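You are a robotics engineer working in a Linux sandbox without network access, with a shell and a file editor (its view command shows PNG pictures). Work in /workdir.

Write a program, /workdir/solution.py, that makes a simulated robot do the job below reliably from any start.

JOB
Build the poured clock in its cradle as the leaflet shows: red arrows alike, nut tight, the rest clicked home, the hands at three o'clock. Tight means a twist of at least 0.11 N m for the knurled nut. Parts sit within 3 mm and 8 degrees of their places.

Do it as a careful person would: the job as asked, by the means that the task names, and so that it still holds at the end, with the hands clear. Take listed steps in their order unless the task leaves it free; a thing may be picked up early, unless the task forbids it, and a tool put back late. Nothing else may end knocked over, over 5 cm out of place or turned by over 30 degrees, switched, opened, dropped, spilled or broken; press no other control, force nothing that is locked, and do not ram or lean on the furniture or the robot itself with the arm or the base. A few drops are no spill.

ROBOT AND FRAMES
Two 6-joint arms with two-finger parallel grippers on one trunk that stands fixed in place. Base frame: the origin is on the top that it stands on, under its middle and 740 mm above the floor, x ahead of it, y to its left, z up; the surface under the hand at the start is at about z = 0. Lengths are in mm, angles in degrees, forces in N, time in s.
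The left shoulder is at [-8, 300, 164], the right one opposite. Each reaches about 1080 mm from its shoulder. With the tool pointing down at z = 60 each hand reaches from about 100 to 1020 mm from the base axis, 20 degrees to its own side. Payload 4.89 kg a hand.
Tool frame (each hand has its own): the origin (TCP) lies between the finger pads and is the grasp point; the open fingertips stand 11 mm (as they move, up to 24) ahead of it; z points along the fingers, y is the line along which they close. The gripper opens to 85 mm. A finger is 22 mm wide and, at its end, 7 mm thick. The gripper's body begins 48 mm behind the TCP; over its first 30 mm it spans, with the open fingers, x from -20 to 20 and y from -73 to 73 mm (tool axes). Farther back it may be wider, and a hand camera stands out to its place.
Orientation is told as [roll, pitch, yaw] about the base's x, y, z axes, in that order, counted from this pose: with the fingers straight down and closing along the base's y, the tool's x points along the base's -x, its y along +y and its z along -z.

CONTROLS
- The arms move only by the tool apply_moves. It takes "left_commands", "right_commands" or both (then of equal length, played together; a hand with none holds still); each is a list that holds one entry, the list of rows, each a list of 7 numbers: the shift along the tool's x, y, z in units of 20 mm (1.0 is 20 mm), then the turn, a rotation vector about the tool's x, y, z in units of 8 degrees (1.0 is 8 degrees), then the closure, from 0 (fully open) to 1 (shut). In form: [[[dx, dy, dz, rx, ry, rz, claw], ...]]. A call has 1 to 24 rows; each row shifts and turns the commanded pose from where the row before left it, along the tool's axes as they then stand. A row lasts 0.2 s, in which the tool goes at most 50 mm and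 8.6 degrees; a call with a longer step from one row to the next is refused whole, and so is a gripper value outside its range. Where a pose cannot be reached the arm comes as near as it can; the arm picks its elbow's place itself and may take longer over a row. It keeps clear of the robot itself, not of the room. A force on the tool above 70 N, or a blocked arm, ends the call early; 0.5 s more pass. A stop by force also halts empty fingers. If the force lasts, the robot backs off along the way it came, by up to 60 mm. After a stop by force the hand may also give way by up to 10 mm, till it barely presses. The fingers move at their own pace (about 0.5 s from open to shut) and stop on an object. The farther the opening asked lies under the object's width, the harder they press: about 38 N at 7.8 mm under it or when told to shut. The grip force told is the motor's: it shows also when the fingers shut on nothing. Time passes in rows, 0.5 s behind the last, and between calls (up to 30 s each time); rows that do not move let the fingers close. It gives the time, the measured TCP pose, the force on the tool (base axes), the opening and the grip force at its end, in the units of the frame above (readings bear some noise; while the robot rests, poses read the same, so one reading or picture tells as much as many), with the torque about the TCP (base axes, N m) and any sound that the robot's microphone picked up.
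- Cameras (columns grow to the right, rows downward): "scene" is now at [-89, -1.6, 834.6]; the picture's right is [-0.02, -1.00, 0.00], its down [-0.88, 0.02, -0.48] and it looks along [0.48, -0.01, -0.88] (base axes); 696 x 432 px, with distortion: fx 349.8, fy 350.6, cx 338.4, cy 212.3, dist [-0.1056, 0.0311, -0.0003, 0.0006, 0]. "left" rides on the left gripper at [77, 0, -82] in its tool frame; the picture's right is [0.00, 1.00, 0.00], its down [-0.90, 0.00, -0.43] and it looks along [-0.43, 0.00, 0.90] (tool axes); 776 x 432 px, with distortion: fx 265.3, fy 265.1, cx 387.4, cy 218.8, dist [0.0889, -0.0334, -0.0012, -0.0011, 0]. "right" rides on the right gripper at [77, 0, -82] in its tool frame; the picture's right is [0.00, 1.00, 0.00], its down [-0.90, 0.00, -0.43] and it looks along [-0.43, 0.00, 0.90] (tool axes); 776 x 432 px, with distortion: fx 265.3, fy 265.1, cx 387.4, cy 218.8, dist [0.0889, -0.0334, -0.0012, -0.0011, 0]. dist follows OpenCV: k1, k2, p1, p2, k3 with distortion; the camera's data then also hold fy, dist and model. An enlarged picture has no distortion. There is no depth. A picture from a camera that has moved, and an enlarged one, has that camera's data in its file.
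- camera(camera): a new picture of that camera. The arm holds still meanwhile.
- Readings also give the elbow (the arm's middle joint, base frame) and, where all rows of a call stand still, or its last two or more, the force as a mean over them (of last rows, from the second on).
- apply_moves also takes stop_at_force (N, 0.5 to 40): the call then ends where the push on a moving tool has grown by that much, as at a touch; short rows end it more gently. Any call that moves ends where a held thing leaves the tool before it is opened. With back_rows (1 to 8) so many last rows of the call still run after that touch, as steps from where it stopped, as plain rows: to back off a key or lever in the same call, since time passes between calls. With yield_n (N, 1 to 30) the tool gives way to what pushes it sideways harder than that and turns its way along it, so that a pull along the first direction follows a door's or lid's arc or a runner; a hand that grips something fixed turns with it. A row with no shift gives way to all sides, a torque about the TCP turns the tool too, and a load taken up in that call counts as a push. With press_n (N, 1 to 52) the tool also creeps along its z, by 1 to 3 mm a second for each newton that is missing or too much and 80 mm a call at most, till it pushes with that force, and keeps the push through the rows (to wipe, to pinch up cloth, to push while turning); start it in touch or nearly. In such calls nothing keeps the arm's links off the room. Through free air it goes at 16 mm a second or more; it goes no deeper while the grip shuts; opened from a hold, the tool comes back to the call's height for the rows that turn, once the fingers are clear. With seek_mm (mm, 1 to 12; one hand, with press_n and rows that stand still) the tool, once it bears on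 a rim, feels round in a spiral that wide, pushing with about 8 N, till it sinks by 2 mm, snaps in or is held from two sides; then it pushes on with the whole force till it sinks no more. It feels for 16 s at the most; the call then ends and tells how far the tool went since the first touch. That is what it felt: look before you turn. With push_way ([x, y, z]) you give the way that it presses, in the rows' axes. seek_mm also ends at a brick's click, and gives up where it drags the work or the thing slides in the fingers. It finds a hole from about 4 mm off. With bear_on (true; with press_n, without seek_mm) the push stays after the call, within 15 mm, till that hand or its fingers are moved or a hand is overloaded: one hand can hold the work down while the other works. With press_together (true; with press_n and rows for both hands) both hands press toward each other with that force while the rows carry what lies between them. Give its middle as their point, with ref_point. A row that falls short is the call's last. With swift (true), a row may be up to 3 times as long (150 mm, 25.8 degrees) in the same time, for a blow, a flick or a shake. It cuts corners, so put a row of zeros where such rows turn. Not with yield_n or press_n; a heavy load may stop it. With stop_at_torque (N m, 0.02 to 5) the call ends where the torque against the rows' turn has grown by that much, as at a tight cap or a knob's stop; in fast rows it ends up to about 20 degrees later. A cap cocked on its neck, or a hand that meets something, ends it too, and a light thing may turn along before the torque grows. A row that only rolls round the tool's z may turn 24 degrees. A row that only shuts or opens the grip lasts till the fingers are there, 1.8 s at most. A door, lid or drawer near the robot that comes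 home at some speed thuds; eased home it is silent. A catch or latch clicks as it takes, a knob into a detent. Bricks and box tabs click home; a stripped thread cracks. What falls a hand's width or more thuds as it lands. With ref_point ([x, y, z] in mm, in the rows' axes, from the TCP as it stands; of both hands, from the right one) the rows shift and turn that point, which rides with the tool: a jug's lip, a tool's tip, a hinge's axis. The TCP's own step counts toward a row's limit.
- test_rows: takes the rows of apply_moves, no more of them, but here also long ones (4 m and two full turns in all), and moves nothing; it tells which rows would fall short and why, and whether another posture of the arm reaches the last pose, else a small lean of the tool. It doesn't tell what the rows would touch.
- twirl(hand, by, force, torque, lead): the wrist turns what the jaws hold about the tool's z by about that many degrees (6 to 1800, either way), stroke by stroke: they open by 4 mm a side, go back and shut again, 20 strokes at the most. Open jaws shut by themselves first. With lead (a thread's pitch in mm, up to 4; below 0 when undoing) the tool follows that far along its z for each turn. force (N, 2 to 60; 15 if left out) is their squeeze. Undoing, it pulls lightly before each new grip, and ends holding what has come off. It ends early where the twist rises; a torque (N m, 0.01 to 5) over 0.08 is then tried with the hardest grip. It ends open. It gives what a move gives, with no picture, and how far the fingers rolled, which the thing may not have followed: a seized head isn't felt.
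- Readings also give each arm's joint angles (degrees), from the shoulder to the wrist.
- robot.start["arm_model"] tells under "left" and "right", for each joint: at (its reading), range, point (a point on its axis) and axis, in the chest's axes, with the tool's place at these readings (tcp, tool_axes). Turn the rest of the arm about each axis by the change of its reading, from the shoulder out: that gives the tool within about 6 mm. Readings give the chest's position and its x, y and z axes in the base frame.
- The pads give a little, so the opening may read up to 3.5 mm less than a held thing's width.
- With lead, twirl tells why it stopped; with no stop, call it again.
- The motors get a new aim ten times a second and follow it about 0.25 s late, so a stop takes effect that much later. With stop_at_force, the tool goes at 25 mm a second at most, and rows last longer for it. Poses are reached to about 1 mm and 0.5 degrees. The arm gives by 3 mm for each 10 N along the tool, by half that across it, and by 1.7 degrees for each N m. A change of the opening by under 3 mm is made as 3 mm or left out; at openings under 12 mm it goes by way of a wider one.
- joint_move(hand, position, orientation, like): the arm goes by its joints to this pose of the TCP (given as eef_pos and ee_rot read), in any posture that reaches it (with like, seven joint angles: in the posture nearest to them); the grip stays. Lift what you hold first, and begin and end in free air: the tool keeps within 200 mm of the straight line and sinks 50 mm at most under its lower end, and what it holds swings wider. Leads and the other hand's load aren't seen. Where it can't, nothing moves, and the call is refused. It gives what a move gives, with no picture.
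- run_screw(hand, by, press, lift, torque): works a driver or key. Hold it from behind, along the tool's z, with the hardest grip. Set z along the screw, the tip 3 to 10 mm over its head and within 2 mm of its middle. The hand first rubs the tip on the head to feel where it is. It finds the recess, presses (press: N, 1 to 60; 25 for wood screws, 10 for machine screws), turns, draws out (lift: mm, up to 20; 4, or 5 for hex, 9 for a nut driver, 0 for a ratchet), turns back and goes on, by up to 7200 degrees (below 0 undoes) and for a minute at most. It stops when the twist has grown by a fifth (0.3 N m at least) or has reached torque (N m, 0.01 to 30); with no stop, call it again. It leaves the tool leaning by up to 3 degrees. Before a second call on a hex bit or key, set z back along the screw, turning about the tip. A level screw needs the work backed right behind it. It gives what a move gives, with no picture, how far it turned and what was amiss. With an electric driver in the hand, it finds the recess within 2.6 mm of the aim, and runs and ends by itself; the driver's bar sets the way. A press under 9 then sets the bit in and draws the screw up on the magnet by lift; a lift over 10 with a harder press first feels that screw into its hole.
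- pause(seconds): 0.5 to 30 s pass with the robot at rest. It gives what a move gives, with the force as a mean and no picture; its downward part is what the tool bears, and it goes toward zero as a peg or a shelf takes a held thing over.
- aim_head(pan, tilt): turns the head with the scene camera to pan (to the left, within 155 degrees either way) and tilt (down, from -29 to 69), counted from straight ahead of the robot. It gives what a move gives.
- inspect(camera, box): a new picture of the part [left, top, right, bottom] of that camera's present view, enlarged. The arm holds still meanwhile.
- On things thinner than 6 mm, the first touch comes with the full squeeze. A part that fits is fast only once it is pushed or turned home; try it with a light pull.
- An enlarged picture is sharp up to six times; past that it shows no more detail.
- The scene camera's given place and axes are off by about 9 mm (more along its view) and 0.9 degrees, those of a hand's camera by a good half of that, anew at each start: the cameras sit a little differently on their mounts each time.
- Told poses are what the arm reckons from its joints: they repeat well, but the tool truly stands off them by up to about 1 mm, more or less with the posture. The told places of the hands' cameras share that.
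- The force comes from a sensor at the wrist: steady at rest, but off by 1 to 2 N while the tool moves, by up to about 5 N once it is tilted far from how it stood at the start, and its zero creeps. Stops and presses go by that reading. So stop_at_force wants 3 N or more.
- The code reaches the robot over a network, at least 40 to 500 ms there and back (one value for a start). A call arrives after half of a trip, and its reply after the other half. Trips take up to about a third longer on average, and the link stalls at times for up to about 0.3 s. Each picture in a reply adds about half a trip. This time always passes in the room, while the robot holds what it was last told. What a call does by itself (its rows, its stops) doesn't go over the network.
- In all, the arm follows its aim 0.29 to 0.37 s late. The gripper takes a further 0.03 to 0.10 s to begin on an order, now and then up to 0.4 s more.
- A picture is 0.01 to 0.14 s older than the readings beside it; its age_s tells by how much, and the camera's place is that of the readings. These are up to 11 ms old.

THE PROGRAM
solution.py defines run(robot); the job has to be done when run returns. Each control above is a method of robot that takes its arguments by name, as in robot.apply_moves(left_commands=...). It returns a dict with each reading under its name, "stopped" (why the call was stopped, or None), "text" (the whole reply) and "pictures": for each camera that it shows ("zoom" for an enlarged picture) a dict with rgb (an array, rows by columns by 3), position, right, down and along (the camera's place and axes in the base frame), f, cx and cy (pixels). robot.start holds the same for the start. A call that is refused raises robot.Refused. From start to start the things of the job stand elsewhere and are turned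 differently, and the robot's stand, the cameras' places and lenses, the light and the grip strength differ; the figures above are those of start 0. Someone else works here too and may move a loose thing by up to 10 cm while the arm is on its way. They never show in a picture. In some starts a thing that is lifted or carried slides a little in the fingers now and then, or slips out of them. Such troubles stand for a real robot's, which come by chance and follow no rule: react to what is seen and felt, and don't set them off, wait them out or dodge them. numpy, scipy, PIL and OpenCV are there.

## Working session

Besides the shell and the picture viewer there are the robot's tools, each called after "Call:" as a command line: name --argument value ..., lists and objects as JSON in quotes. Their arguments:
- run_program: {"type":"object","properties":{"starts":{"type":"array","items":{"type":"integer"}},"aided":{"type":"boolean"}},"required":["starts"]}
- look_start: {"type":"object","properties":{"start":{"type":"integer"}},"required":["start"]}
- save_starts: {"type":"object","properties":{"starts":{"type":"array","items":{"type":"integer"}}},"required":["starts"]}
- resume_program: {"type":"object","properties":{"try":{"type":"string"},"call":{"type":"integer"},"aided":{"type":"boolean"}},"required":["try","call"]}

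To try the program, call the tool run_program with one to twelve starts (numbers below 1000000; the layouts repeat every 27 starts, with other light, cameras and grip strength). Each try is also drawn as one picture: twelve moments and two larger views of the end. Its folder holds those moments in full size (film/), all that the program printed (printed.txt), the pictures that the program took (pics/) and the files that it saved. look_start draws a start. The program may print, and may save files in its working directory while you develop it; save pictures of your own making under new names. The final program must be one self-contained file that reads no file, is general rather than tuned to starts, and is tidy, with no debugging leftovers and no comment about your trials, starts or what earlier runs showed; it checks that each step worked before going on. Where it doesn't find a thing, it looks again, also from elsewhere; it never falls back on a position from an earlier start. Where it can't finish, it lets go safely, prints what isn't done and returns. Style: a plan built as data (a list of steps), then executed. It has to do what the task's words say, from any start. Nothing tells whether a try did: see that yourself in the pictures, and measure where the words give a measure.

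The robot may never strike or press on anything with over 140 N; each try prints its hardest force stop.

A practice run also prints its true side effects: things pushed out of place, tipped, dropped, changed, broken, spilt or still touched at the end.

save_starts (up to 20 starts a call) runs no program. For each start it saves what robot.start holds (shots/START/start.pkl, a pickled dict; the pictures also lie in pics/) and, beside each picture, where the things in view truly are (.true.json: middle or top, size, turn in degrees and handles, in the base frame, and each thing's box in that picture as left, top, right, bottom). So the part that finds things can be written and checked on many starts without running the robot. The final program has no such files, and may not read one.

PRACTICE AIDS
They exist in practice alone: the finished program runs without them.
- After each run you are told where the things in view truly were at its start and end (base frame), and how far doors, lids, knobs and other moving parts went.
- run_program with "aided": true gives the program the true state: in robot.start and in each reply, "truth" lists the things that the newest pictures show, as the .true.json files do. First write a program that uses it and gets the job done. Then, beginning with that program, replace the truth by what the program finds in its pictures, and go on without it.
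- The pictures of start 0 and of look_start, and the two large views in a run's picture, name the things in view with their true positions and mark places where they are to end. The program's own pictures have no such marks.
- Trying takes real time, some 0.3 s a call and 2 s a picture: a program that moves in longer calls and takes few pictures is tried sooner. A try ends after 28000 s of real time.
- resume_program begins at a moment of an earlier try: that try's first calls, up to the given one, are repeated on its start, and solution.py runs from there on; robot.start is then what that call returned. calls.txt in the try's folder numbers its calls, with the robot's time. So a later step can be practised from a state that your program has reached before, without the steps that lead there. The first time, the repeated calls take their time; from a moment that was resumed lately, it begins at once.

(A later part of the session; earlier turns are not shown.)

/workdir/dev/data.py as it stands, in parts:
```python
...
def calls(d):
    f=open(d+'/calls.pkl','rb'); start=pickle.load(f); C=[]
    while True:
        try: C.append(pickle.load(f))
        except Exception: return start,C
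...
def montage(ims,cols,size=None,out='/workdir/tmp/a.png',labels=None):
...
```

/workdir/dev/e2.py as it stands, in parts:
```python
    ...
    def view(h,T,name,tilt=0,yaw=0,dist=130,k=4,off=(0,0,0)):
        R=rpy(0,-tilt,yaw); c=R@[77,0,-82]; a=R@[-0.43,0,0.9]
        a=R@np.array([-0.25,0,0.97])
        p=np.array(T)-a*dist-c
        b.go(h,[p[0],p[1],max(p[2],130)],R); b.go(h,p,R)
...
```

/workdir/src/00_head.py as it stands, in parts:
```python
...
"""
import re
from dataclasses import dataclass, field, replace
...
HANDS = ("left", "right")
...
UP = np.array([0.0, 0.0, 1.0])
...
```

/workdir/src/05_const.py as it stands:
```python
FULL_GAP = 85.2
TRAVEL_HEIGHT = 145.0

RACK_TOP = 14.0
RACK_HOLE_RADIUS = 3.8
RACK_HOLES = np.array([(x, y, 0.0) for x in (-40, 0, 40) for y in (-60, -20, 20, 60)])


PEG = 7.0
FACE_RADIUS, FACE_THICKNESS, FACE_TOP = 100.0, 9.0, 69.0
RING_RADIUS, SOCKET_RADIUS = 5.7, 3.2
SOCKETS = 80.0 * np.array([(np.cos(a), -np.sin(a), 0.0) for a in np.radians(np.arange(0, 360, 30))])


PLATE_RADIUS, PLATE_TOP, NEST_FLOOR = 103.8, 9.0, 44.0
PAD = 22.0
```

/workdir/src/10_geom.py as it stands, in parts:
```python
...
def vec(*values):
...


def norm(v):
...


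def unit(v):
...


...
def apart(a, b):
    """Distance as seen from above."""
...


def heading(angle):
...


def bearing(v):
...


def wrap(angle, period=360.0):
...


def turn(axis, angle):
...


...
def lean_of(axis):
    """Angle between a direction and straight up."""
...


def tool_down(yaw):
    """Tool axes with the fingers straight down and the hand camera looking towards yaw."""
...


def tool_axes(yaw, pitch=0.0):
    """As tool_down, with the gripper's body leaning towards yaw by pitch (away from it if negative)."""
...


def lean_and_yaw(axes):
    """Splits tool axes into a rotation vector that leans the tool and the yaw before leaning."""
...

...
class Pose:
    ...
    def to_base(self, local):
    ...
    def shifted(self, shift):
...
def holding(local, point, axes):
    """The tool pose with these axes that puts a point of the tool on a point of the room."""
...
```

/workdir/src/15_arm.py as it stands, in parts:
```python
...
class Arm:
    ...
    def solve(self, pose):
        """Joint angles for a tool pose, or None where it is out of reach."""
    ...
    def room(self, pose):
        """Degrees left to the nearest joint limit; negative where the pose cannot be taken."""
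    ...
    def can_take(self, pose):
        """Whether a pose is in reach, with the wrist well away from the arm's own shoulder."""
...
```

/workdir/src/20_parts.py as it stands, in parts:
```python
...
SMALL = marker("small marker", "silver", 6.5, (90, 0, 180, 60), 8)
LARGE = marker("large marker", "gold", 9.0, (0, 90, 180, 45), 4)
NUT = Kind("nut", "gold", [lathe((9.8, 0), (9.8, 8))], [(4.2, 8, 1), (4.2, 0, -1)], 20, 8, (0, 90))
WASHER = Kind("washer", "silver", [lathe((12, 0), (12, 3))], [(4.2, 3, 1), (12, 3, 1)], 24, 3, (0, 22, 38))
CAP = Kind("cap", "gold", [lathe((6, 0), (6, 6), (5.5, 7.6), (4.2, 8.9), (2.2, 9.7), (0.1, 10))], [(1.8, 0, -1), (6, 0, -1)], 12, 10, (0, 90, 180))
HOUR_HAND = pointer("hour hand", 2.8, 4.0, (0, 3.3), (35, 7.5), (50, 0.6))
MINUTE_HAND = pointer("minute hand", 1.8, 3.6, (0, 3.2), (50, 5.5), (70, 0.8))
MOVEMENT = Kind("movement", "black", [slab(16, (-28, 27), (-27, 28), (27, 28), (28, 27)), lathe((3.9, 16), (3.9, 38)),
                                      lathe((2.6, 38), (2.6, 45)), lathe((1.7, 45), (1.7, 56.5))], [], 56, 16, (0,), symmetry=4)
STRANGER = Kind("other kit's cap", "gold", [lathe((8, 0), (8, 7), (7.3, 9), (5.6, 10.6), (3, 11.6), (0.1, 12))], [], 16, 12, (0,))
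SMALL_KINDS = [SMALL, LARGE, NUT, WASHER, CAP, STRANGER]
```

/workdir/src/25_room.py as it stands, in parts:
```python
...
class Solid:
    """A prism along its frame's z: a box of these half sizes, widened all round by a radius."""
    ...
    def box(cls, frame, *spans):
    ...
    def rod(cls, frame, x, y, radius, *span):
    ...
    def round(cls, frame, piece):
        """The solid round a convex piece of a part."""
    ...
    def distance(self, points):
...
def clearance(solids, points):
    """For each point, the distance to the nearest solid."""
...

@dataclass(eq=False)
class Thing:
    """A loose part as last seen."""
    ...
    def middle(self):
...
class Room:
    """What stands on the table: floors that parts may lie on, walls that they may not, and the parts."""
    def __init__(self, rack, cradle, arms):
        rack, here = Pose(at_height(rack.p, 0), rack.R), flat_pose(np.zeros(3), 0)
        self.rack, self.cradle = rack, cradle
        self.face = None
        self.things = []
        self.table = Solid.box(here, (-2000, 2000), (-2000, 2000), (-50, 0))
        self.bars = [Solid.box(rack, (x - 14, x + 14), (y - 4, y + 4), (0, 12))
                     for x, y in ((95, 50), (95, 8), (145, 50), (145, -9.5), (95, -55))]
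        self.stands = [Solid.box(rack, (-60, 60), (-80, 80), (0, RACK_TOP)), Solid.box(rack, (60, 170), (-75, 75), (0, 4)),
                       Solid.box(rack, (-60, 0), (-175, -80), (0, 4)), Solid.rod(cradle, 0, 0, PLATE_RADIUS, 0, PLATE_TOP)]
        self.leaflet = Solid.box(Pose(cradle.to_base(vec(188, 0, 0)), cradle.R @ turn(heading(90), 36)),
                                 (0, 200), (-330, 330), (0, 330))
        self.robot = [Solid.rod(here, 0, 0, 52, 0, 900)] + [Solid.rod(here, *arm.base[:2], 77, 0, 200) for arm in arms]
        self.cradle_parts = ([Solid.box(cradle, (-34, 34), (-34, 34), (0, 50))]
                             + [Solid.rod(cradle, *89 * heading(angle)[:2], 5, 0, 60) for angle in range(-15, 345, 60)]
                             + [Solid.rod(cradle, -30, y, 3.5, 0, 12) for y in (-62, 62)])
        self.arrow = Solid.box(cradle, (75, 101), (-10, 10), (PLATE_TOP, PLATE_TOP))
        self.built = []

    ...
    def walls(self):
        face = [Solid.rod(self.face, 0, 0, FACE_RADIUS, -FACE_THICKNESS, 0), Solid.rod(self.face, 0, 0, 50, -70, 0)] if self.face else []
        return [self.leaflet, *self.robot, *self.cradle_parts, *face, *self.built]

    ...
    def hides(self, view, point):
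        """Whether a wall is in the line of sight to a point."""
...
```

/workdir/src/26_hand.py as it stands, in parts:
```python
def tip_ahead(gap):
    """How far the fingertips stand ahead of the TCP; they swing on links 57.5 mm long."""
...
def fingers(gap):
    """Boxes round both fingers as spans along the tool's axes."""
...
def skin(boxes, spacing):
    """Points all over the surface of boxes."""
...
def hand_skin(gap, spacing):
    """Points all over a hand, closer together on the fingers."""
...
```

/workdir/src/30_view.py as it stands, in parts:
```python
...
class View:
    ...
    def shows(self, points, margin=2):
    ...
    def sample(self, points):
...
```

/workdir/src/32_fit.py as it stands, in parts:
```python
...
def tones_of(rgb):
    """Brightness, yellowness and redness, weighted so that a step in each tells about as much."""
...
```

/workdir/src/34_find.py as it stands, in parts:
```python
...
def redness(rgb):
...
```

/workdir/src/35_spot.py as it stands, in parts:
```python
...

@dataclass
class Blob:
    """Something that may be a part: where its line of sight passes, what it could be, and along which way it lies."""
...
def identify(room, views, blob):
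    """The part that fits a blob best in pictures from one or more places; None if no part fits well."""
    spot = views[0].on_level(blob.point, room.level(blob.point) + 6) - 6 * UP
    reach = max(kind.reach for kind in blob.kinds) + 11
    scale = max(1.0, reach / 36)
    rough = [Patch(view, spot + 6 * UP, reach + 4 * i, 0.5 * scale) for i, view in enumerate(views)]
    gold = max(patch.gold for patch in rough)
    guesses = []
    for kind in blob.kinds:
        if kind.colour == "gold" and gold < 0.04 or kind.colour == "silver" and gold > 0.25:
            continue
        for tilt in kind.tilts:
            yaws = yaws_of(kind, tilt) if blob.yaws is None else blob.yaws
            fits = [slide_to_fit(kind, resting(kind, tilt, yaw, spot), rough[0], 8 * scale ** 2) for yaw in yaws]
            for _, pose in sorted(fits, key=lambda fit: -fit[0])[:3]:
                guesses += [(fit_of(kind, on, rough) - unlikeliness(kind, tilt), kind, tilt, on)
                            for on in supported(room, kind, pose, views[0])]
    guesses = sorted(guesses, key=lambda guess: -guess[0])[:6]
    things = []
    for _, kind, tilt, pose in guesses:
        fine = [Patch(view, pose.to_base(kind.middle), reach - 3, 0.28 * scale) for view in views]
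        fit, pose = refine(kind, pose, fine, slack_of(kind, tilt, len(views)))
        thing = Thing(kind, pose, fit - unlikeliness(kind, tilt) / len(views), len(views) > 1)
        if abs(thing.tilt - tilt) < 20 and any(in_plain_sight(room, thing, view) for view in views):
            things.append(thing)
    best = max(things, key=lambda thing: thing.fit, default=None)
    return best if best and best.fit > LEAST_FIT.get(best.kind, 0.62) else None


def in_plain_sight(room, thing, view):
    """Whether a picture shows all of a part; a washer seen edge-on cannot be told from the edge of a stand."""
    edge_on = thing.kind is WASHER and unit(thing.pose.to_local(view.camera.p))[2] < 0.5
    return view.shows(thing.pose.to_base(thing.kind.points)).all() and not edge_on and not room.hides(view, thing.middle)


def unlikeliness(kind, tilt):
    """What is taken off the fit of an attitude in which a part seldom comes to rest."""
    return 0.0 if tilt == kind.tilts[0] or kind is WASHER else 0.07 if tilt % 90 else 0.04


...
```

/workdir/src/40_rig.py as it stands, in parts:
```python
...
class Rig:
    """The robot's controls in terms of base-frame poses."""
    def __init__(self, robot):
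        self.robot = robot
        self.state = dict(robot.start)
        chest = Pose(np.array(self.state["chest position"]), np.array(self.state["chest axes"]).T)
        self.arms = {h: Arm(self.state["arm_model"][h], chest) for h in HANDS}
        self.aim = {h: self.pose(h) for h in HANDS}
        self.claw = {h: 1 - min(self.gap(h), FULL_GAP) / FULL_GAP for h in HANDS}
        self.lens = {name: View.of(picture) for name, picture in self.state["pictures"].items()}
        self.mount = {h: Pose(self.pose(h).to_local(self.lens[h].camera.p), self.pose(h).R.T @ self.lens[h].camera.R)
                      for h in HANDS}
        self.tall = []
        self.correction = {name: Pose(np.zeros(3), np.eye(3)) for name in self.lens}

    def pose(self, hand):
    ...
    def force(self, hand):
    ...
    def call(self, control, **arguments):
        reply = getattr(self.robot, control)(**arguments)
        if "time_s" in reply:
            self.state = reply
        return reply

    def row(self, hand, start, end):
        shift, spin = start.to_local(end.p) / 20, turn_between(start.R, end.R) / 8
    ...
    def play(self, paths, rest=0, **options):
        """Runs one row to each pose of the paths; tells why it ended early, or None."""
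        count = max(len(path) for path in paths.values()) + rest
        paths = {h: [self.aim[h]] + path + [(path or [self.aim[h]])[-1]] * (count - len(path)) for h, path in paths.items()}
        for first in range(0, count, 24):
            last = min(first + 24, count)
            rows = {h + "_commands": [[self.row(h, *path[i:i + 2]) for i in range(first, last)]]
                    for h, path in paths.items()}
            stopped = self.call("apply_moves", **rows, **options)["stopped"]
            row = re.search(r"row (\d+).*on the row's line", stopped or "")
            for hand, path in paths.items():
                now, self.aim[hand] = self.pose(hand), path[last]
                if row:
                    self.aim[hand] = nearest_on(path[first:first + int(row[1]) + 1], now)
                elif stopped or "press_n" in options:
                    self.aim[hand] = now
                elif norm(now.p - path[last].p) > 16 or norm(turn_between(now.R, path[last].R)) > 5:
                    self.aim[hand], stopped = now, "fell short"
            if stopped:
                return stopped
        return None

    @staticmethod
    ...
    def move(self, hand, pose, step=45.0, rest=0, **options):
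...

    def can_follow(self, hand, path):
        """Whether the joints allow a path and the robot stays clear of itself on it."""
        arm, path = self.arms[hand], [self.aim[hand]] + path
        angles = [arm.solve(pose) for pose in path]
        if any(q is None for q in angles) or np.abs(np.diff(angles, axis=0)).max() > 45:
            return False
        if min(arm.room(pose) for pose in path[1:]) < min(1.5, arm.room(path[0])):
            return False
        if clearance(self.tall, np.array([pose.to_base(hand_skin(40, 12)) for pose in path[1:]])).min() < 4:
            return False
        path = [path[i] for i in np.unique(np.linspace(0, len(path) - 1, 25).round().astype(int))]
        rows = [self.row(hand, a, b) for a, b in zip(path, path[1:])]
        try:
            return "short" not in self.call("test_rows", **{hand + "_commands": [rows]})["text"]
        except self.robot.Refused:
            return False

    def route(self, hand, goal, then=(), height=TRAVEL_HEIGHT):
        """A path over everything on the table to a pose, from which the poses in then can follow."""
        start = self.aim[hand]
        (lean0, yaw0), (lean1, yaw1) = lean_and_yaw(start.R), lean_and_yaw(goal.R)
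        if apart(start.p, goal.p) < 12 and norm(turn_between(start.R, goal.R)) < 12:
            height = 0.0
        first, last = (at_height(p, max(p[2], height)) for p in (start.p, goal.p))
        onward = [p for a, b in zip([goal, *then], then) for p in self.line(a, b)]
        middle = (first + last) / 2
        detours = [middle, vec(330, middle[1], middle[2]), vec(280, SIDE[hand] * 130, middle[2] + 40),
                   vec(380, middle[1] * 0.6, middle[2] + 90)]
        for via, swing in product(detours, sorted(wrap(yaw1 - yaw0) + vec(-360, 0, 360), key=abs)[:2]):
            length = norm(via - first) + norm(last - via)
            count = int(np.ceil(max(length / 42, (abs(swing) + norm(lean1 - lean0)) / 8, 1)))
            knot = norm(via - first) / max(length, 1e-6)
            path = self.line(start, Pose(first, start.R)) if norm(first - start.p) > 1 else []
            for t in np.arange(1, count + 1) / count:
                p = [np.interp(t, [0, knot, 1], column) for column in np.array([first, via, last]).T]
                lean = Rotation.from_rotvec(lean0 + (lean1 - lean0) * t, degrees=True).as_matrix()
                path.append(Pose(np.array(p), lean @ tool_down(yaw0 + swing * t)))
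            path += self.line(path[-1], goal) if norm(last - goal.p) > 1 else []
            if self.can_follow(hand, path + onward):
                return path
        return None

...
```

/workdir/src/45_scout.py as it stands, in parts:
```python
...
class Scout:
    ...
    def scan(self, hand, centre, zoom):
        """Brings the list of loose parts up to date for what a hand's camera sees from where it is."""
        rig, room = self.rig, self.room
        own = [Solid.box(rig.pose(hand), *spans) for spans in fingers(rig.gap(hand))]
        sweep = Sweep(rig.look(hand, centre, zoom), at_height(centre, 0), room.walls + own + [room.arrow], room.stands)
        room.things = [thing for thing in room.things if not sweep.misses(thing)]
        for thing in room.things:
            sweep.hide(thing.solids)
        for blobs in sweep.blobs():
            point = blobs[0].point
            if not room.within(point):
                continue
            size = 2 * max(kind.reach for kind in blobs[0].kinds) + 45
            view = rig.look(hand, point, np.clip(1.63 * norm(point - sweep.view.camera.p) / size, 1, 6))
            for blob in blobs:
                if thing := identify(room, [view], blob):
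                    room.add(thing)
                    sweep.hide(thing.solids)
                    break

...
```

View /workdir/tmp/a.png

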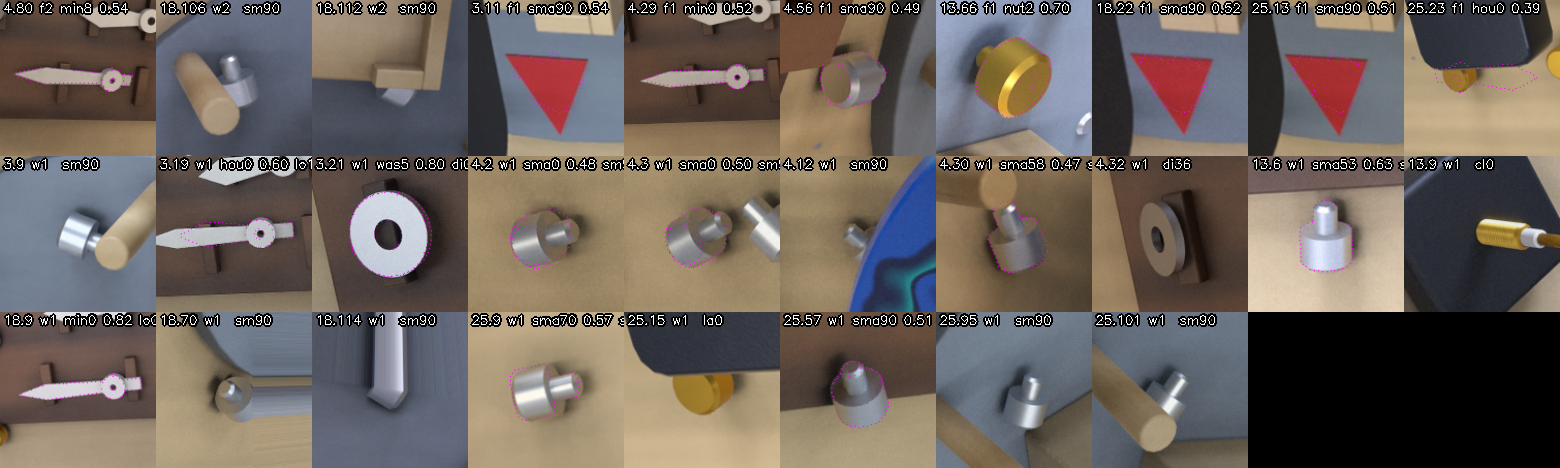

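```bash
cd /workdir && python3 - <<'E'
s=open('src/35_spot.py').read()
s=s.replace('''    return view.shows(thing.pose.to_base(thing.kind.points)).all() and not edge_on and not room.hides(view, thing.middle)
''','''    arrow = redness(view.sample(thing.middle[None, None])).max() > 0.7
    return view.shows(thing.pose.to_base(thing.kind.points)).all() and not (edge_on or arrow or room.hides(view, thing.middle))
''').replace('''"""Whether a picture shows all of a part; a washer seen edge-on cannot be told from the edge of a stand."""''','''"""Whether a picture shows all of a part, and not the red arrow or a stand's edge that looks like a washer."""''')
open('src/35_spot.py','w').write(s)
s=open('src/45_scout.py').read()
s=s.replace("room.walls + own + [room.arrow]","room.walls + own")
open('src/45_scout.py','w').write(s)
s=open('src/25_room.py').read()
s=s.replace("        self.arrow = Solid.box(cradle, (75, 101), (-10, 10), (PLATE_TOP, PLATE_TOP))\n","")
open('src/25_room.py','w').write(s)
E
sed -i "s/for k in '.*'.split/for k in '3.19 18.9 3.21 25.95 18.112'.split/" tmp/t.py && python3 tmp/t.py
```

```text
3.19 [ 404. -165.    8.] ['hou', 'min'] 4.0
    minut 0 -> 1 0.59 [ 401.6 -162.    15.3] gold 0.0
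    minut 0 -> 1 0.45 [ 403.1 -164.2    7.3] gold 0.0
    hour  0 -> 0 0.55 [ 403.5 -155.3    3.3] gold 0.0
    hour  0 -> 0 0.55 [ 403.5 -155.3    3.3] gold 0.0
    hour  0 -> 0 0.6 [ 402.8 -154.7    7.3] gold 0.0
    hour  0 -> 0 0.6 [ 402.7 -154.6    7.3] gold 0.0
18.9 [463. -98.   8.] ['hou', 'min'] 4.0
    hour  0 -> 0 0.62 [463.6 -87.6  15.3] gold 0.0
    minut 0 -> 1 0.79 [463.6 -97.3  15.3] gold 0.0
    hour  0 -> 0 0.65 [465.4 -89.1   7.3] gold 0.0
    hour  0 -> 0 0.62 [463.9 -87.5  15.3] gold 0.0
    minut 0 -> 0 0.82 [465.7 -99.2   7.4] gold 0.0
    hour  0 -> 0 0.64 [466.3 -89.8   3.3] gold 0.0
3.21 [ 360. -217.    8.] ['sma', 'lar', 'nut', 'was', 'cap', 'oth'] 12.0
    washe 0 -> 1 0.8 [ 359.9 -212.2   13.6] gold 0.0
    washe 0 -> 0 0.8 [ 360.6 -217.     5.6] gold 0.0
    washe 22 -> 5 0.8 [ 360.5 -216.1    6.7] gold 0.0
    washe 22 -> 3 0.8 [ 360.2 -213.9   10.5] gold 0.0
    washe 22 -> 3 0.8 [ 360.2 -213.9   10.6] gold 0.0
    washe 22 -> 5 0.8 [ 360.5 -216.     6.7] gold 0.0
25.95 [258.  25.   8.] ['sma', 'lar', 'nut', 'was', 'cap', 'oth'] 9.0
    small 90 -> 90 0.41 [256.7  25.5  15.5] gold 0.0
    small 60 -> 62 0.45 [257.   25.7  15.2] gold 0.0
    small 90 -> 90 0.33 [256.8  23.4  15.5] gold 0.0
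    small 90 -> 90 0.37 [260.   24.9  15.5] gold 0.0
    small 0 -> 0 0.34 [264.2  26.2   8.3] gold 0.0
    small 60 -> 62 0.44 [257.   25.7  15.2] gold 0.0
18.112 [401. 139.  15.] ['sma', 'lar', 'nut', 'was', 'cap', 'oth'] 9.0
    small 90 -> 90 0.29 [401.3 138.6  15.6] gold 0.0
    small 180 -> 180 0.3 [403.1 142.1  17.2] gold 0.0
    small 90 -> 90 0.29 [400.8 139.5  15.6] gold 0.0
    small 0 -> 0 0.25 [401.3 141.2  17.1] gold 0.0
    small 60 -> 68 0.29 [401.8 140.2  15.6] gold 0.0
    washe 22 -> 27 0.22 [399.2 145.   15.6] gold 0.0
```

```bash
cd /workdir
python3 - <<'E'
s=open('src/35_spot.py').read()
s=s.replace('''        if abs(thing.tilt - tilt) < 20 and any(in_plain_sight(room, thing, view) for view in views):
''','''        if abs(thing.tilt - tilt) < 20 and any(in_plain_sight(room, thing, view) and right_length(thing, view) for view in views):
''').replace('''def unlikeliness(''','''def right_length(thing, view):
    """Whether a blade ends where it should: only that of the minute hand goes on to 65 mm from the hub."""
    if thing.kind not in (HOUR_HAND, MINUTE_HAND):
        return True
    line = thing.pose.to_base(np.outer(np.arange(30, 65), heading(0)) + 2 * UP)
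    tones = tones_of(view.sample(line[None]))[0]
    return view.shows(line).all() and (norm(tones[:10].mean(0) - tones[-10:].mean(0)) < 0.2) == (thing.kind is MINUTE_HAND)


def unlikeliness(''')
open('src/35_spot.py','w').write(s)

s=open('src/15_arm.py').read()
s=s.rstrip('\n')+'''

    def knuckles(self, pose):
        """Points along the joint at the forearm's end, which hangs low when the tool leans."""
        points, change = np.linspace(self.points[3], self.points[4], 3), self.solve(pose) - self.zero
        for i in (2, 1, 0):
            points = (points - self.points[i]) @ turn(self.axes[i], change[i]).T + self.points[i]
        return points


'''
open('src/15_arm.py','w').write(s)

s=open('src/25_room.py').read()
s=s.replace('''        self.cradle_parts = ([Solid.box(cradle, (-34, 34), (-34, 34), (0, 50))]
''','''        self.cradle_parts = ([Solid.box(cradle, (-34, 34), span, (0, top)) for span, top in (((-34, -16), 50), ((-16, 16), NEST_FLOOR), ((16, 34), 50))]
''').replace('''        face = [Solid.rod(self.face, 0, 0, FACE_RADIUS, -FACE_THICKNESS, 0), Solid.rod(self.face, 0, 0, 50, -70, 0)] if self.face else []
''','''        face = [Solid.rod(self.face, 0, 0, FACE_RADIUS, -FACE_THICKNESS, 0)] if self.face else []
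''').replace("*face, *self.built]","*face, *self.fixed]").replace("self.built = []","self.fixed = []")
open('src/25_room.py','w').write(s)

s=open('src/00_head.py').read()
s=s.rstrip('\n')+'''


class Lost(Trouble):
    """A part has left the fingers."""


'''
open('src/00_head.py','w').write(s)

s=open('src/40_rig.py').read()
s=s.replace('''        self.tall = []
''','''        self.tall = []
        self.clicks = 0
''').replace('''            self.state = reply
        return reply
''','''            self.state = reply
        self.clicks += len(re.findall("snap|click", str(reply.get("heard"))))
        return reply
''').replace('''            if stopped:
                return stopped
        return None
''','''            if "left the tool" in (stopped or ""):
                raise Lost("a part slipped out of the fingers")
            if stopped:
                return stopped
        return None
''').replace('''    def can_follow(self''','''    def touch(self, hand, pose, force=4.0, step=3.0):
        """Goes gently to a pose or until something is in the way; tells how far short of it the hand is."""
        self.move(hand, pose, step, stop_at_force=force)
        return norm(self.aim[hand].p - pose.p)

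    def press(self, hand, force, rows=8, **options):
        """Pushes straight down with a force."""
        down = [float(x) for x in -self.aim[hand].R[2]]
        return self.play({hand: [self.aim[hand]] * rows}, press_n=force, push_way=down, **options)

    def withdraw(self, hand, shift):
        """Moves off whatever the hand bears on, and learns where the commanded pose has got to."""
        self.move(hand, self.aim[hand].shifted(shift), step=20, rest=2)
        self.aim[hand] = self.pose(hand)

    def can_follow(self''').replace('''            height = 0.0
''','''            height = 0.0
        height += 2.5 * max(norm(lean0) - 45, norm(lean1) - 45, 0)
''')
open('src/40_rig.py','w').write(s)
E
cat > src/50_plan.py <<'E'
# ---------------------------------------------------------------- planning grips

@dataclass(frozen=True)
class Hold:
    """A way for the pads to bear on a part.

    They press across its axis and cover at least so much of a stretch of it; endwise they press along it.
    To fit the part or to pass it on from this hold, they must keep within the free heights.
    """

    width: float
    stretch: tuple
    least: float
    free: tuple = (-np.inf, np.inf)
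    endwise: bool = False


BODY = {SMALL: Hold(13, (0, 8), 4, (2.0, np.inf)), LARGE: Hold(18, (0, 8), 4, (2.0, np.inf)),
        NUT: Hold(19.6, (0, 8), 4, (0.8, np.inf)), WASHER: Hold(24, (-3, 3), 2.2, (-7.0, np.inf)),
        CAP: Hold(12, (0, 6), 3.5, (0.8, np.inf)), MOVEMENT: Hold(56, (0, 16), 6, (2.5, np.inf)),
        HOUR_HAND: Hold(16, (0, 6.5), 3.5, (0.8, np.inf)), MINUTE_HAND: Hold(16, (0, 6.5), 3.5, (0.8, np.inf))}
BY_THE_PEG = Hold(6, (-6, 0), 3.5, (-np.inf, -1.4))
PITCHES = (0, 12, -12, 24, -24, 36, -36, 48, -48)


def any_holds(thing):
    """All holds by which a part can be lifted, never mind how it then sits in the fingers."""
    kind = thing.kind
    holds = [replace(BODY[kind], free=(-np.inf, np.inf), least=min(BODY[kind].least, 3))]
    if kind in (SMALL, LARGE):
        holds.append(BY_THE_PEG)
    if abs(thing.tilt - 90) < 15:
        holds.append(Hold(np.ptp(kind.points[:, 2]), (kind.middle[2] - 1.5, kind.middle[2] + 1.5), 3, endwise=True))
    return holds


@dataclass
class Grip:
    """A tool pose at which to shut the fingers from a gap, and the part's pose in the tool after that."""

    pose: Pose
    held: Pose
    hold: Hold
    gap: float
    cost: float = 0.0
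    near: Pose = None
    away: Pose = None

    @property
    def slant(self):
        """Angle between the fingers and the part's axis."""
        return lean_of(-self.held.R[:, 2])

    def tool_for(self, pose):
        """The tool pose that brings the held part to a pose."""
        return holding(self.held.p, pose.p, pose.R @ self.held.R.T)


def grip_yaws(thing, hold):
    lie = bearing(thing.pose.R[:, 2])
    if thing.kind.symmetry:
        return thing.pose.yaw + np.arange(0, 360, 90 if thing.kind.symmetry == 4 else 180)
    if min(thing.tilt, 180 - thing.tilt) < 9:
        return np.arange(0, 360, 15)
    return lie + 90 * hold.endwise + vec(0, 180)


def squared(axes, hold):
    """A part's axes in the tool once the pads have turned it square to them."""
    axis = axes[:, 2]
    square = unit(axis * (vec(0, 1, 0) if hold.endwise else vec(1, 0, 1)))
    return Rotation.from_rotvec(np.cross(axis, square)).as_matrix() @ axes


def grips_on(room, thing, hold, pitches=PITCHES):
    """The grips in which the pads bear well on a part and the fingertips find room, each with its drawbacks as a cost."""
    around = [solid for solid in room.obstacles(thing) if solid.distance(thing.middle) < hold.width / 2 + 45]
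    tip, centre = tip_ahead(hold.width), np.mean(hold.stretch) * UP
    grid = np.array([(x, 0, tip - depth) for x in range(-14, 15) for depth in np.arange(-1, 13, 0.4)])
    corners = np.array([(x, 0, z) for x in (-PAD / 2, PAD / 2) for z in (tip, tip - 30)])
    along, across = np.linspace(*hold.stretch, 17) - centre[2], vec(-1.3, 1.3, -3, 3)
    grips = []
    for yaw, pitch in product(grip_yaws(thing, hold), pitches):
        axes = tool_axes(yaw, pitch)
        part = squared(axes.T @ thing.pose.R, hold)
        line = axes[2] if hold.endwise else part[:, 2]
        spots = grid[:, None, None] + along[:, None, None] * line + across[:, None] * np.cross(line, vec(0, 1, 0))
        on_pad = (np.abs(spots[..., 0]) <= PAD / 2) & (spots[..., 2] <= tip)
        heights = (corners - grid[:, None]) @ part[:, 2] + centre[2]
        good = ((on_pad[..., :2].all(-1).mean(1) * np.ptp(hold.stretch) >= hold.least)
                & (heights.min(1) >= hold.free[0]) & (heights.max(1) <= hold.free[1]))
        places, cover = grid[good], on_pad[good].mean((1, 2))
        origins = thing.pose.to_base(centre) - places @ axes.T
        for play in (4.5, 3.0):
            gap = hold.width + 2 * play
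            tips = origins[:, None] + np.concatenate([fingertips(gap), fingertips(hold.width)]) @ axes.T
            below, beside = (clearance(around, tips + lift * UP).min(1) for lift in (0, 3))
            cost = 8 * (1 - cover) + 0.05 * np.abs(places[:, 0]) + 1.2 * np.maximum(3.3 - beside, 0)
            cost[(below < 0.45) | (beside < 1.0)] = np.inf
            for low, high in ((-14, -5), (-4, 4), (5, 14)):
                choice = np.flatnonzero((places[:, 0] >= low) & (places[:, 0] <= high) & np.isfinite(cost))
                if len(choice):
                    i = choice[cost[choice].argmin()]
                    grips.append(Grip(Pose(origins[i], axes), Pose(places[i] - part @ centre, part), hold, gap,
                                      cost[i] + 0.05 * abs(pitch) + 0.002 * abs(wrap(yaw)) + 0.6 * (4.5 - play)))
    return grips


def head_grip(kind):
    """The grip in which a hand takes an upright part squarely from above."""
    hold = BODY[kind]
    held = Pose((tip_ahead(hold.width) + hold.free[0] + 0.5) * UP, tool_down(0).T)
    return Grip(None, held, hold, hold.width + 11)


class Planner:
    """Chooses hands, grips and places that the arms can reach and the room allows."""

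    def __init__(self, rig, room):
        self.rig, self.room = rig, room
        self.failed = []

    def allows(self, hand, pose, gap, but=None, rise=0.0):
        """Whether a hand can be at a pose, and come down to it from higher up."""
        arm, obstacles = self.rig.arms[hand], self.room.obstacles(but)
        if not (arm.can_take(pose) and arm.can_take(pose.shifted(rise * UP))):
            return False
        if clearance([solid for solid in obstacles if solid not in self.room.robot], arm.knuckles(pose)).min() < 65:
            return False
        points = pose.to_base(hand_skin(round(gap), 3))
        return swept(obstacles, points, 0 * UP) > 0.2 and swept(obstacles, points + 3 * UP, rise * UP) > 1.0

    def with_ways(self, hand, thing, grip):
        """The grip with a pose to come in from and one to go out to, or None where there is no such way."""
        if not self.allows(hand, grip.pose, grip.gap, thing):
            return None
        obstacles, back = self.room.obstacles(thing), -grip.pose.R[:, 2]
        points = grip.pose.to_base(hand_skin(round(grip.gap), 3)) + 2 * UP
        near = next((grip.pose.shifted(length * back) for length in (45, 85) if swept(obstacles, points, length * back) > 1.0
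                     and self.allows(hand, grip.pose.shifted(length * back), grip.gap, thing, rise=70)), None)
        if near is None:
            return None
        load = thing.pose.to_base(thing.kind.points) + 2 * UP
        least = min(swept(obstacles, load, 0 * UP) - 0.3, 1.0)
        for out in [25 * UP, near.p - grip.pose.p] + [2 * UP + 45 * heading(angle) for angle in range(0, 360, 30)]:
            if (min(swept(obstacles, load, out), swept(obstacles, load + out, 90 * UP)) > least
                    and swept(obstacles, points, out) > 1.0 and self.allows(hand, grip.pose.shifted(out), grip.gap, thing, rise=70)):
                return replace(grip, near=near, away=grip.pose.shifted(out))
        return None

    def picks(self, thing, grips, drawback):
        """Yields hands with grips that they can make, best first; drawback gives a further cost, or None to rule one out."""
        def cost(hand, grip):
            tried = sum(norm(pose.p - grip.pose.p) < 8 and abs(pose.R[:, 1] @ grip.pose.R[:, 1]) > 0.9 for pose in self.failed)
            return grip.cost + 1.5 * tried + apart(thing.middle, self.rig.arms[hand].base) / 400

        queue = sorted((cost(hand, grip), i, False, hand, grip) for i, (hand, grip) in enumerate(product(HANDS, grips)))
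        while queue:
            total, i, checked, hand, grip = heapq.heappop(queue)
            if checked:
                yield hand, grip
            elif (grip := self.with_ways(hand, thing, grip)) and (more := drawback(hand, grip)) is not None:
                heapq.heappush(queue, (total + more, i, True, hand, grip))

    def placings(self, hand, grip, poses, rise):
        """Yields those of some poses to which a hand can lower the part that it holds, the handiest first."""
        def effort(pose):
            lean, yaw = lean_and_yaw(grip.tool_for(pose).R)
            return abs(yaw)

        for pose in sorted(poses, key=effort):
            if self.allows(hand, grip.tool_for(pose), grip.gap, rise=rise):
                yield pose

    def free_spots(self, kind, near):
        """Places on the bare table where a part is easy to take again, the best first."""
        room = self.room
        spots = np.array([room.cradle.to_base(vec(x, y, 0)) for x in range(-240, 121, 20) for y in range(-420, 421, 20)])
        others = [solid for solid in room.obstacles() if solid is not room.table]
        space = np.minimum(*(clearance(others, spots + z * UP) for z in (3, 65))) - kind.reach
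        from_bases = np.array([[apart(spot, arm.base) for arm in self.rig.arms.values()] for spot in spots])
        from_cradle = np.linalg.norm(spots - room.cradle.p, axis=1)
        good = (space > 20) & (spots[:, 0] > 120) & (from_cradle > CLOCK_ZONE + 20) & (from_bases.min(1) > 255)
        cost = np.linalg.norm(spots - near, axis=1) / 100 + 0.15 * np.maximum(45 - space, 0) + np.maximum(from_bases.max(1) - 680, 0) / 40
        return spots[good][np.argsort(cost[good])]


def swept(solids, points, shift):
    """The least distance from any solid of points that are moved along a straight line."""
    least, shares = 1000.0, np.linspace(0, 1, int(norm(shift) / 5) + 1)
    for solid in solids:
        distances = solid.distance(points)
        close = points[distances < norm(shift) + 5]
        least = min(least, distances.min(), solid.distance(close[:, None] + shares[:, None] * shift).min(initial=least))
    return least


E
cat >> src/26_hand.py <<'E'
@lru_cache(maxsize=None)
def fingertips(gap):
    return skin(fingers(gap)[:2], 4)


E
sed -i 's/^import re$/import heapq\nimport re/' src/00_head.py
sed -i 's/^PAD = 22.0/PAD = 22.0\nCLOCK_ZONE = 140.0/' src/05_const.py
sed -i 's/^@dataclass\nclass Solid/XX/' src/25_room.py && python3 - <<'E'
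s=open('/workdir/src/25_room.py').read()
s=s.replace("@dataclass\nclass Solid","@dataclass(eq=False)\nclass Solid")
open('/workdir/src/25_room.py','w').write(s)
E
cat > dev/plan_test.py <<'E'
# plan_test.py DIRS: which plan each part of a recorded inventory gets
exec(open('/workdir/dev/data.py').read())
import time
from multiprocessing import Pool
BY={k.name:k for k in SMALL_KINDS+[HOUR_HAND,MINUTE_HAND,MOVEMENT]}
class Fake:
    def __init__(s,st): s.start=st
def one(d):
    T,_,P=pickle.load(open(d+'/things.pkl','rb')); rig=Rig(Fake(calls(d)[0]))
    room=Room(Pose(*P[0]),Pose(*P[1]),rig.arms.values()); room.face=Pose(*P[2]); room.fixed=[Solid.rod(room.face,0,0,50,-70,0)]
    room.things=[Thing(BY[n],Pose(p,R),f) for n,p,R,f in T]; pl=Planner(rig,room); out=[d]
    for t in room.things:
        if t.kind is STRANGER: continue
        t0=time.time(); zone=apart(t.middle,room.cradle.p)<CLOCK_ZONE and t.kind is not MOVEMENT; g=None
        if not zone:
            G=grips_on(room,t,BODY[t.kind]) if t.tilt<50 else grips_on(room,t,BY_THE_PEG,(0,)) if abs(t.tilt-90)<10 else []
            g=next(pl.picks(t,G,lambda h,g:0),None); how='fit'
        if not g:
            how='zone' if zone else 'ASIDE'
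            g=next(pl.picks(t,[g for h in any_holds(t) for g in grips_on(room,t,h)],lambda h,g:0),None)
        if g and how!='ASIDE' and g[1].cost<3.5 and t.kind not in(WASHER,MOVEMENT) and '-a' not in sys.argv: continue
        s=f'  {t.kind.name[:5]} {t.middle.round()} t{t.tilt:.0f} {how} '
        if g: h,g=g; s+=f'{h[0]} w{g.hold.width:.0f} gap{g.gap:.0f} cost{g.cost:.1f} lean{lean_of(-g.pose.R[:,2]):.0f} held{g.held.p.round(1)} out{(g.away.p-g.pose.p).round()}'
        else: s+='NONE'
        out.append(s+f' {time.time()-t0:.1f}s')
    out.append(f'  spots {len(pl.free_spots(SMALL,room.cradle.p))}')
    return '\n'.join(out)
with Pool(2) as p: print(*p.map(one,[a for a in sys.argv[1:] if a[0]!='-']),sep='\n')
E
time python3 dev/plan_test.py runs/022_start{3,4,13,18,25}
```

```text
runs/022_start3
  small [  93. -270.    6.] t90 fit l w6 gap15 cost3.5 lean0 held[13. -0. 21.] out[ 0.  0. 25.] 0.1s
  washe [ 360. -212.   14.] t1 fit r w24 gap33 cost0.0 lean0 held[ 0.   0.  20.8] out[ 0.  0. 25.] 9.7s
  small [-34.  77.   6.] t48 fit l w13 gap22 cost5.3 lean24 held[13.8  0.  22.7] out[ 0.  0. 25.] 0.3s
  small [ 11. -84.   6.] t90 ASIDE r w16 gap26 cost1.5 lean24 held[ 3.   1.2 21.8] out[ 0.  0. 25.] 3.1s
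  movem [129. -45.  27.] t2 fit r w56 gap65 cost1.8 lean0 held[-0.2  0.  23. ] out[ 0.  0. 25.] 0.4s
  small [390. 211.   6.] t90 ASIDE NONE 7.3s
  spots 61
runs/022_start4
  washe [ 409. -221.   12.] t35 fit r w24 gap33 cost8.2 lean36 held[ 3.   0.  24.8] out[ 0.  0. 25.] 0.7s
  small [476. -43.   6.] t90 ASIDE r w13 gap22 cost0.1 lean0 held[ 4.  -0.  21.1] out[ 0.  0. 25.] 5.8s
  small [476. -23.   6.] t90 ASIDE r w13 gap22 cost0.4 lean0 held[10.   0.  21.1] out[ 0.  0. 25.] 5.7s
  movem [81. 80. 27.] t1 fit l w56 gap65 cost1.7 lean0 held[-0.   0.  22.6] out[ 0.  0. 25.] 0.5s
  small [293. 192.   6.] t90 ASIDE l w16 gap26 cost1.0 lean12 held[-5.  -1.2 22.2] out[ 0.  0. 25.] 4.8s
  small [337. 197.   6.] t90 zone NONE 8.2s
  spots 168
runs/022_start13
  washe [ 382. -163.   11.] t23 fit r w24 gap33 cost1.0 lean12 held[-5.   0.  20.8] out[ 0.  0. 25.] 1.2s
  small [ 451. -156.    7.] t90 fit r w6 gap15 cost4.6 lean0 held[-13.   0.  23.] out[ 0.  0. 25.] 0.1s
  nut [ 78. -33.   4.] t0 fit r w20 gap29 cost4.4 lean24 held[ 8.6  0.  26.6] out[ 0.  0. 25.] 9.9s
  small [258.  38.  15.] t90 zone NONE 6.9s
  small [333. 160.  16.] t90 zone NONE 5.1s
  movem [ 87. 214.  27.] t1 fit l w56 gap65 cost2.7 lean12 held[-7.6  0.  23.2] out[ 0.  0. 25.] 0.4s
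  spots 77
runs/022_start18
  washe [ 424. -163.   13.] t34 fit r w24 gap33 cost0.3 lean0 held[ 5.  0. 20.] out[ 0.  0. 25.] 0.9s
  small [298.  60.  15.] t90 zone NONE 8.4s
  small [315. 100.  15.] t90 zone NONE 9.9s
  washe [302. 207.  18.] t51 zone l w24 gap33 cost0.1 lean0 held[ 0.   0.  19.6] out[ 0.  0. 25.] 2.2s
  movem [224. 412.  27.] t2 fit r w56 gap65 cost1.6 lean0 held[ 3.1  0.  22.6] out[ 0.  0. 25.] 0.4s
  spots 134
runs/022_start25
  washe [ 370. -212.   15.] t2 fit r w24 gap33 cost0.0 lean0 held[ 0.   0.  20.8] out[ 0.  0. 25.] 11.1s
  small [481.  40.   6.] t90 fit l w6 gap12 cost6.4 lean0 held[13.  0. 23.] out[ 0.  0. 25.] 0.1s
  small [284. 148.  15.] t48 zone l w13 gap22 cost5.6 lean0 held[-13.   -0.   22.2] out[ 0.  0. 25.] 2.7s
  movem [320. 224.  28.] t1 fit l w56 gap65 cost3.0 lean12 held[ 4.6  0.  24. ] out[-39. -22.   2.] 1.6s
  spots 77
real	2m34.966s
user	3m50.494s
sys	0m44.153s
```

```bash
cd /workdir && cat > dev/map.py <<'E'
# top view of a room round a point
def top_view(room,c,half=60,px=300,extra=()):
    im=np.full((px,px,3),235,np.uint8); k=px/2/half
    uv=lambda P:np.stack([px/2-(P[:,1]-c[1])*k,px/2-(P[:,0]-c[0])*k],1).astype(np.int32)
    for s in sorted(room.obstacles(),key=lambda s:s.top):
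        if s is room.table or s is room.leaflet: continue
        col=int(np.clip(220-s.top*2.5,40,220))
        cv2.fillConvexPoly(im,cv2.convexHull(uv(s.corners)),(col,col,col)) if s.top<65 else cv2.polylines(im,[cv2.convexHull(uv(s.corners))],True,(0,0,255))
    for t in room.things:
        for p in t.kind.pieces: cv2.fillConvexPoly(im,cv2.convexHull(uv(t.pose.to_base(p))),(230,160,0) if t.kind.colour=='gold' else (0,150,200))
    for P in extra: cv2.polylines(im,[cv2.convexHull(uv(P))],True,(255,0,0))
    return im
E
cat > tmp/t.py <<'E'
exec(open('/workdir/dev/plan_test.py').read().split('def one')[0]); exec(open('/workdir/dev/map.py').read())
ims=[]
for s in (3,4,13,18,25):
    d=f'runs/022_start{s}'; T,_,P=pickle.load(open(d+'/things.pkl','rb')); rig=Rig(Fake(calls(d)[0]))
    room=Room(Pose(*P[0]),Pose(*P[1]),rig.arms.values()); room.face=Pose(*P[2]); room.fixed=[Solid.rod(room.face,0,0,50,-70,0)]
    room.things=[Thing(BY[n],Pose(p,R),f) for n,p,R,f in T]; ims.append(top_view(room,room.cradle.p+vec(0,20,0),160,400))
montage(ims[1:],4)
E
python3 tmp/t.py
```

```text
(no output)
```

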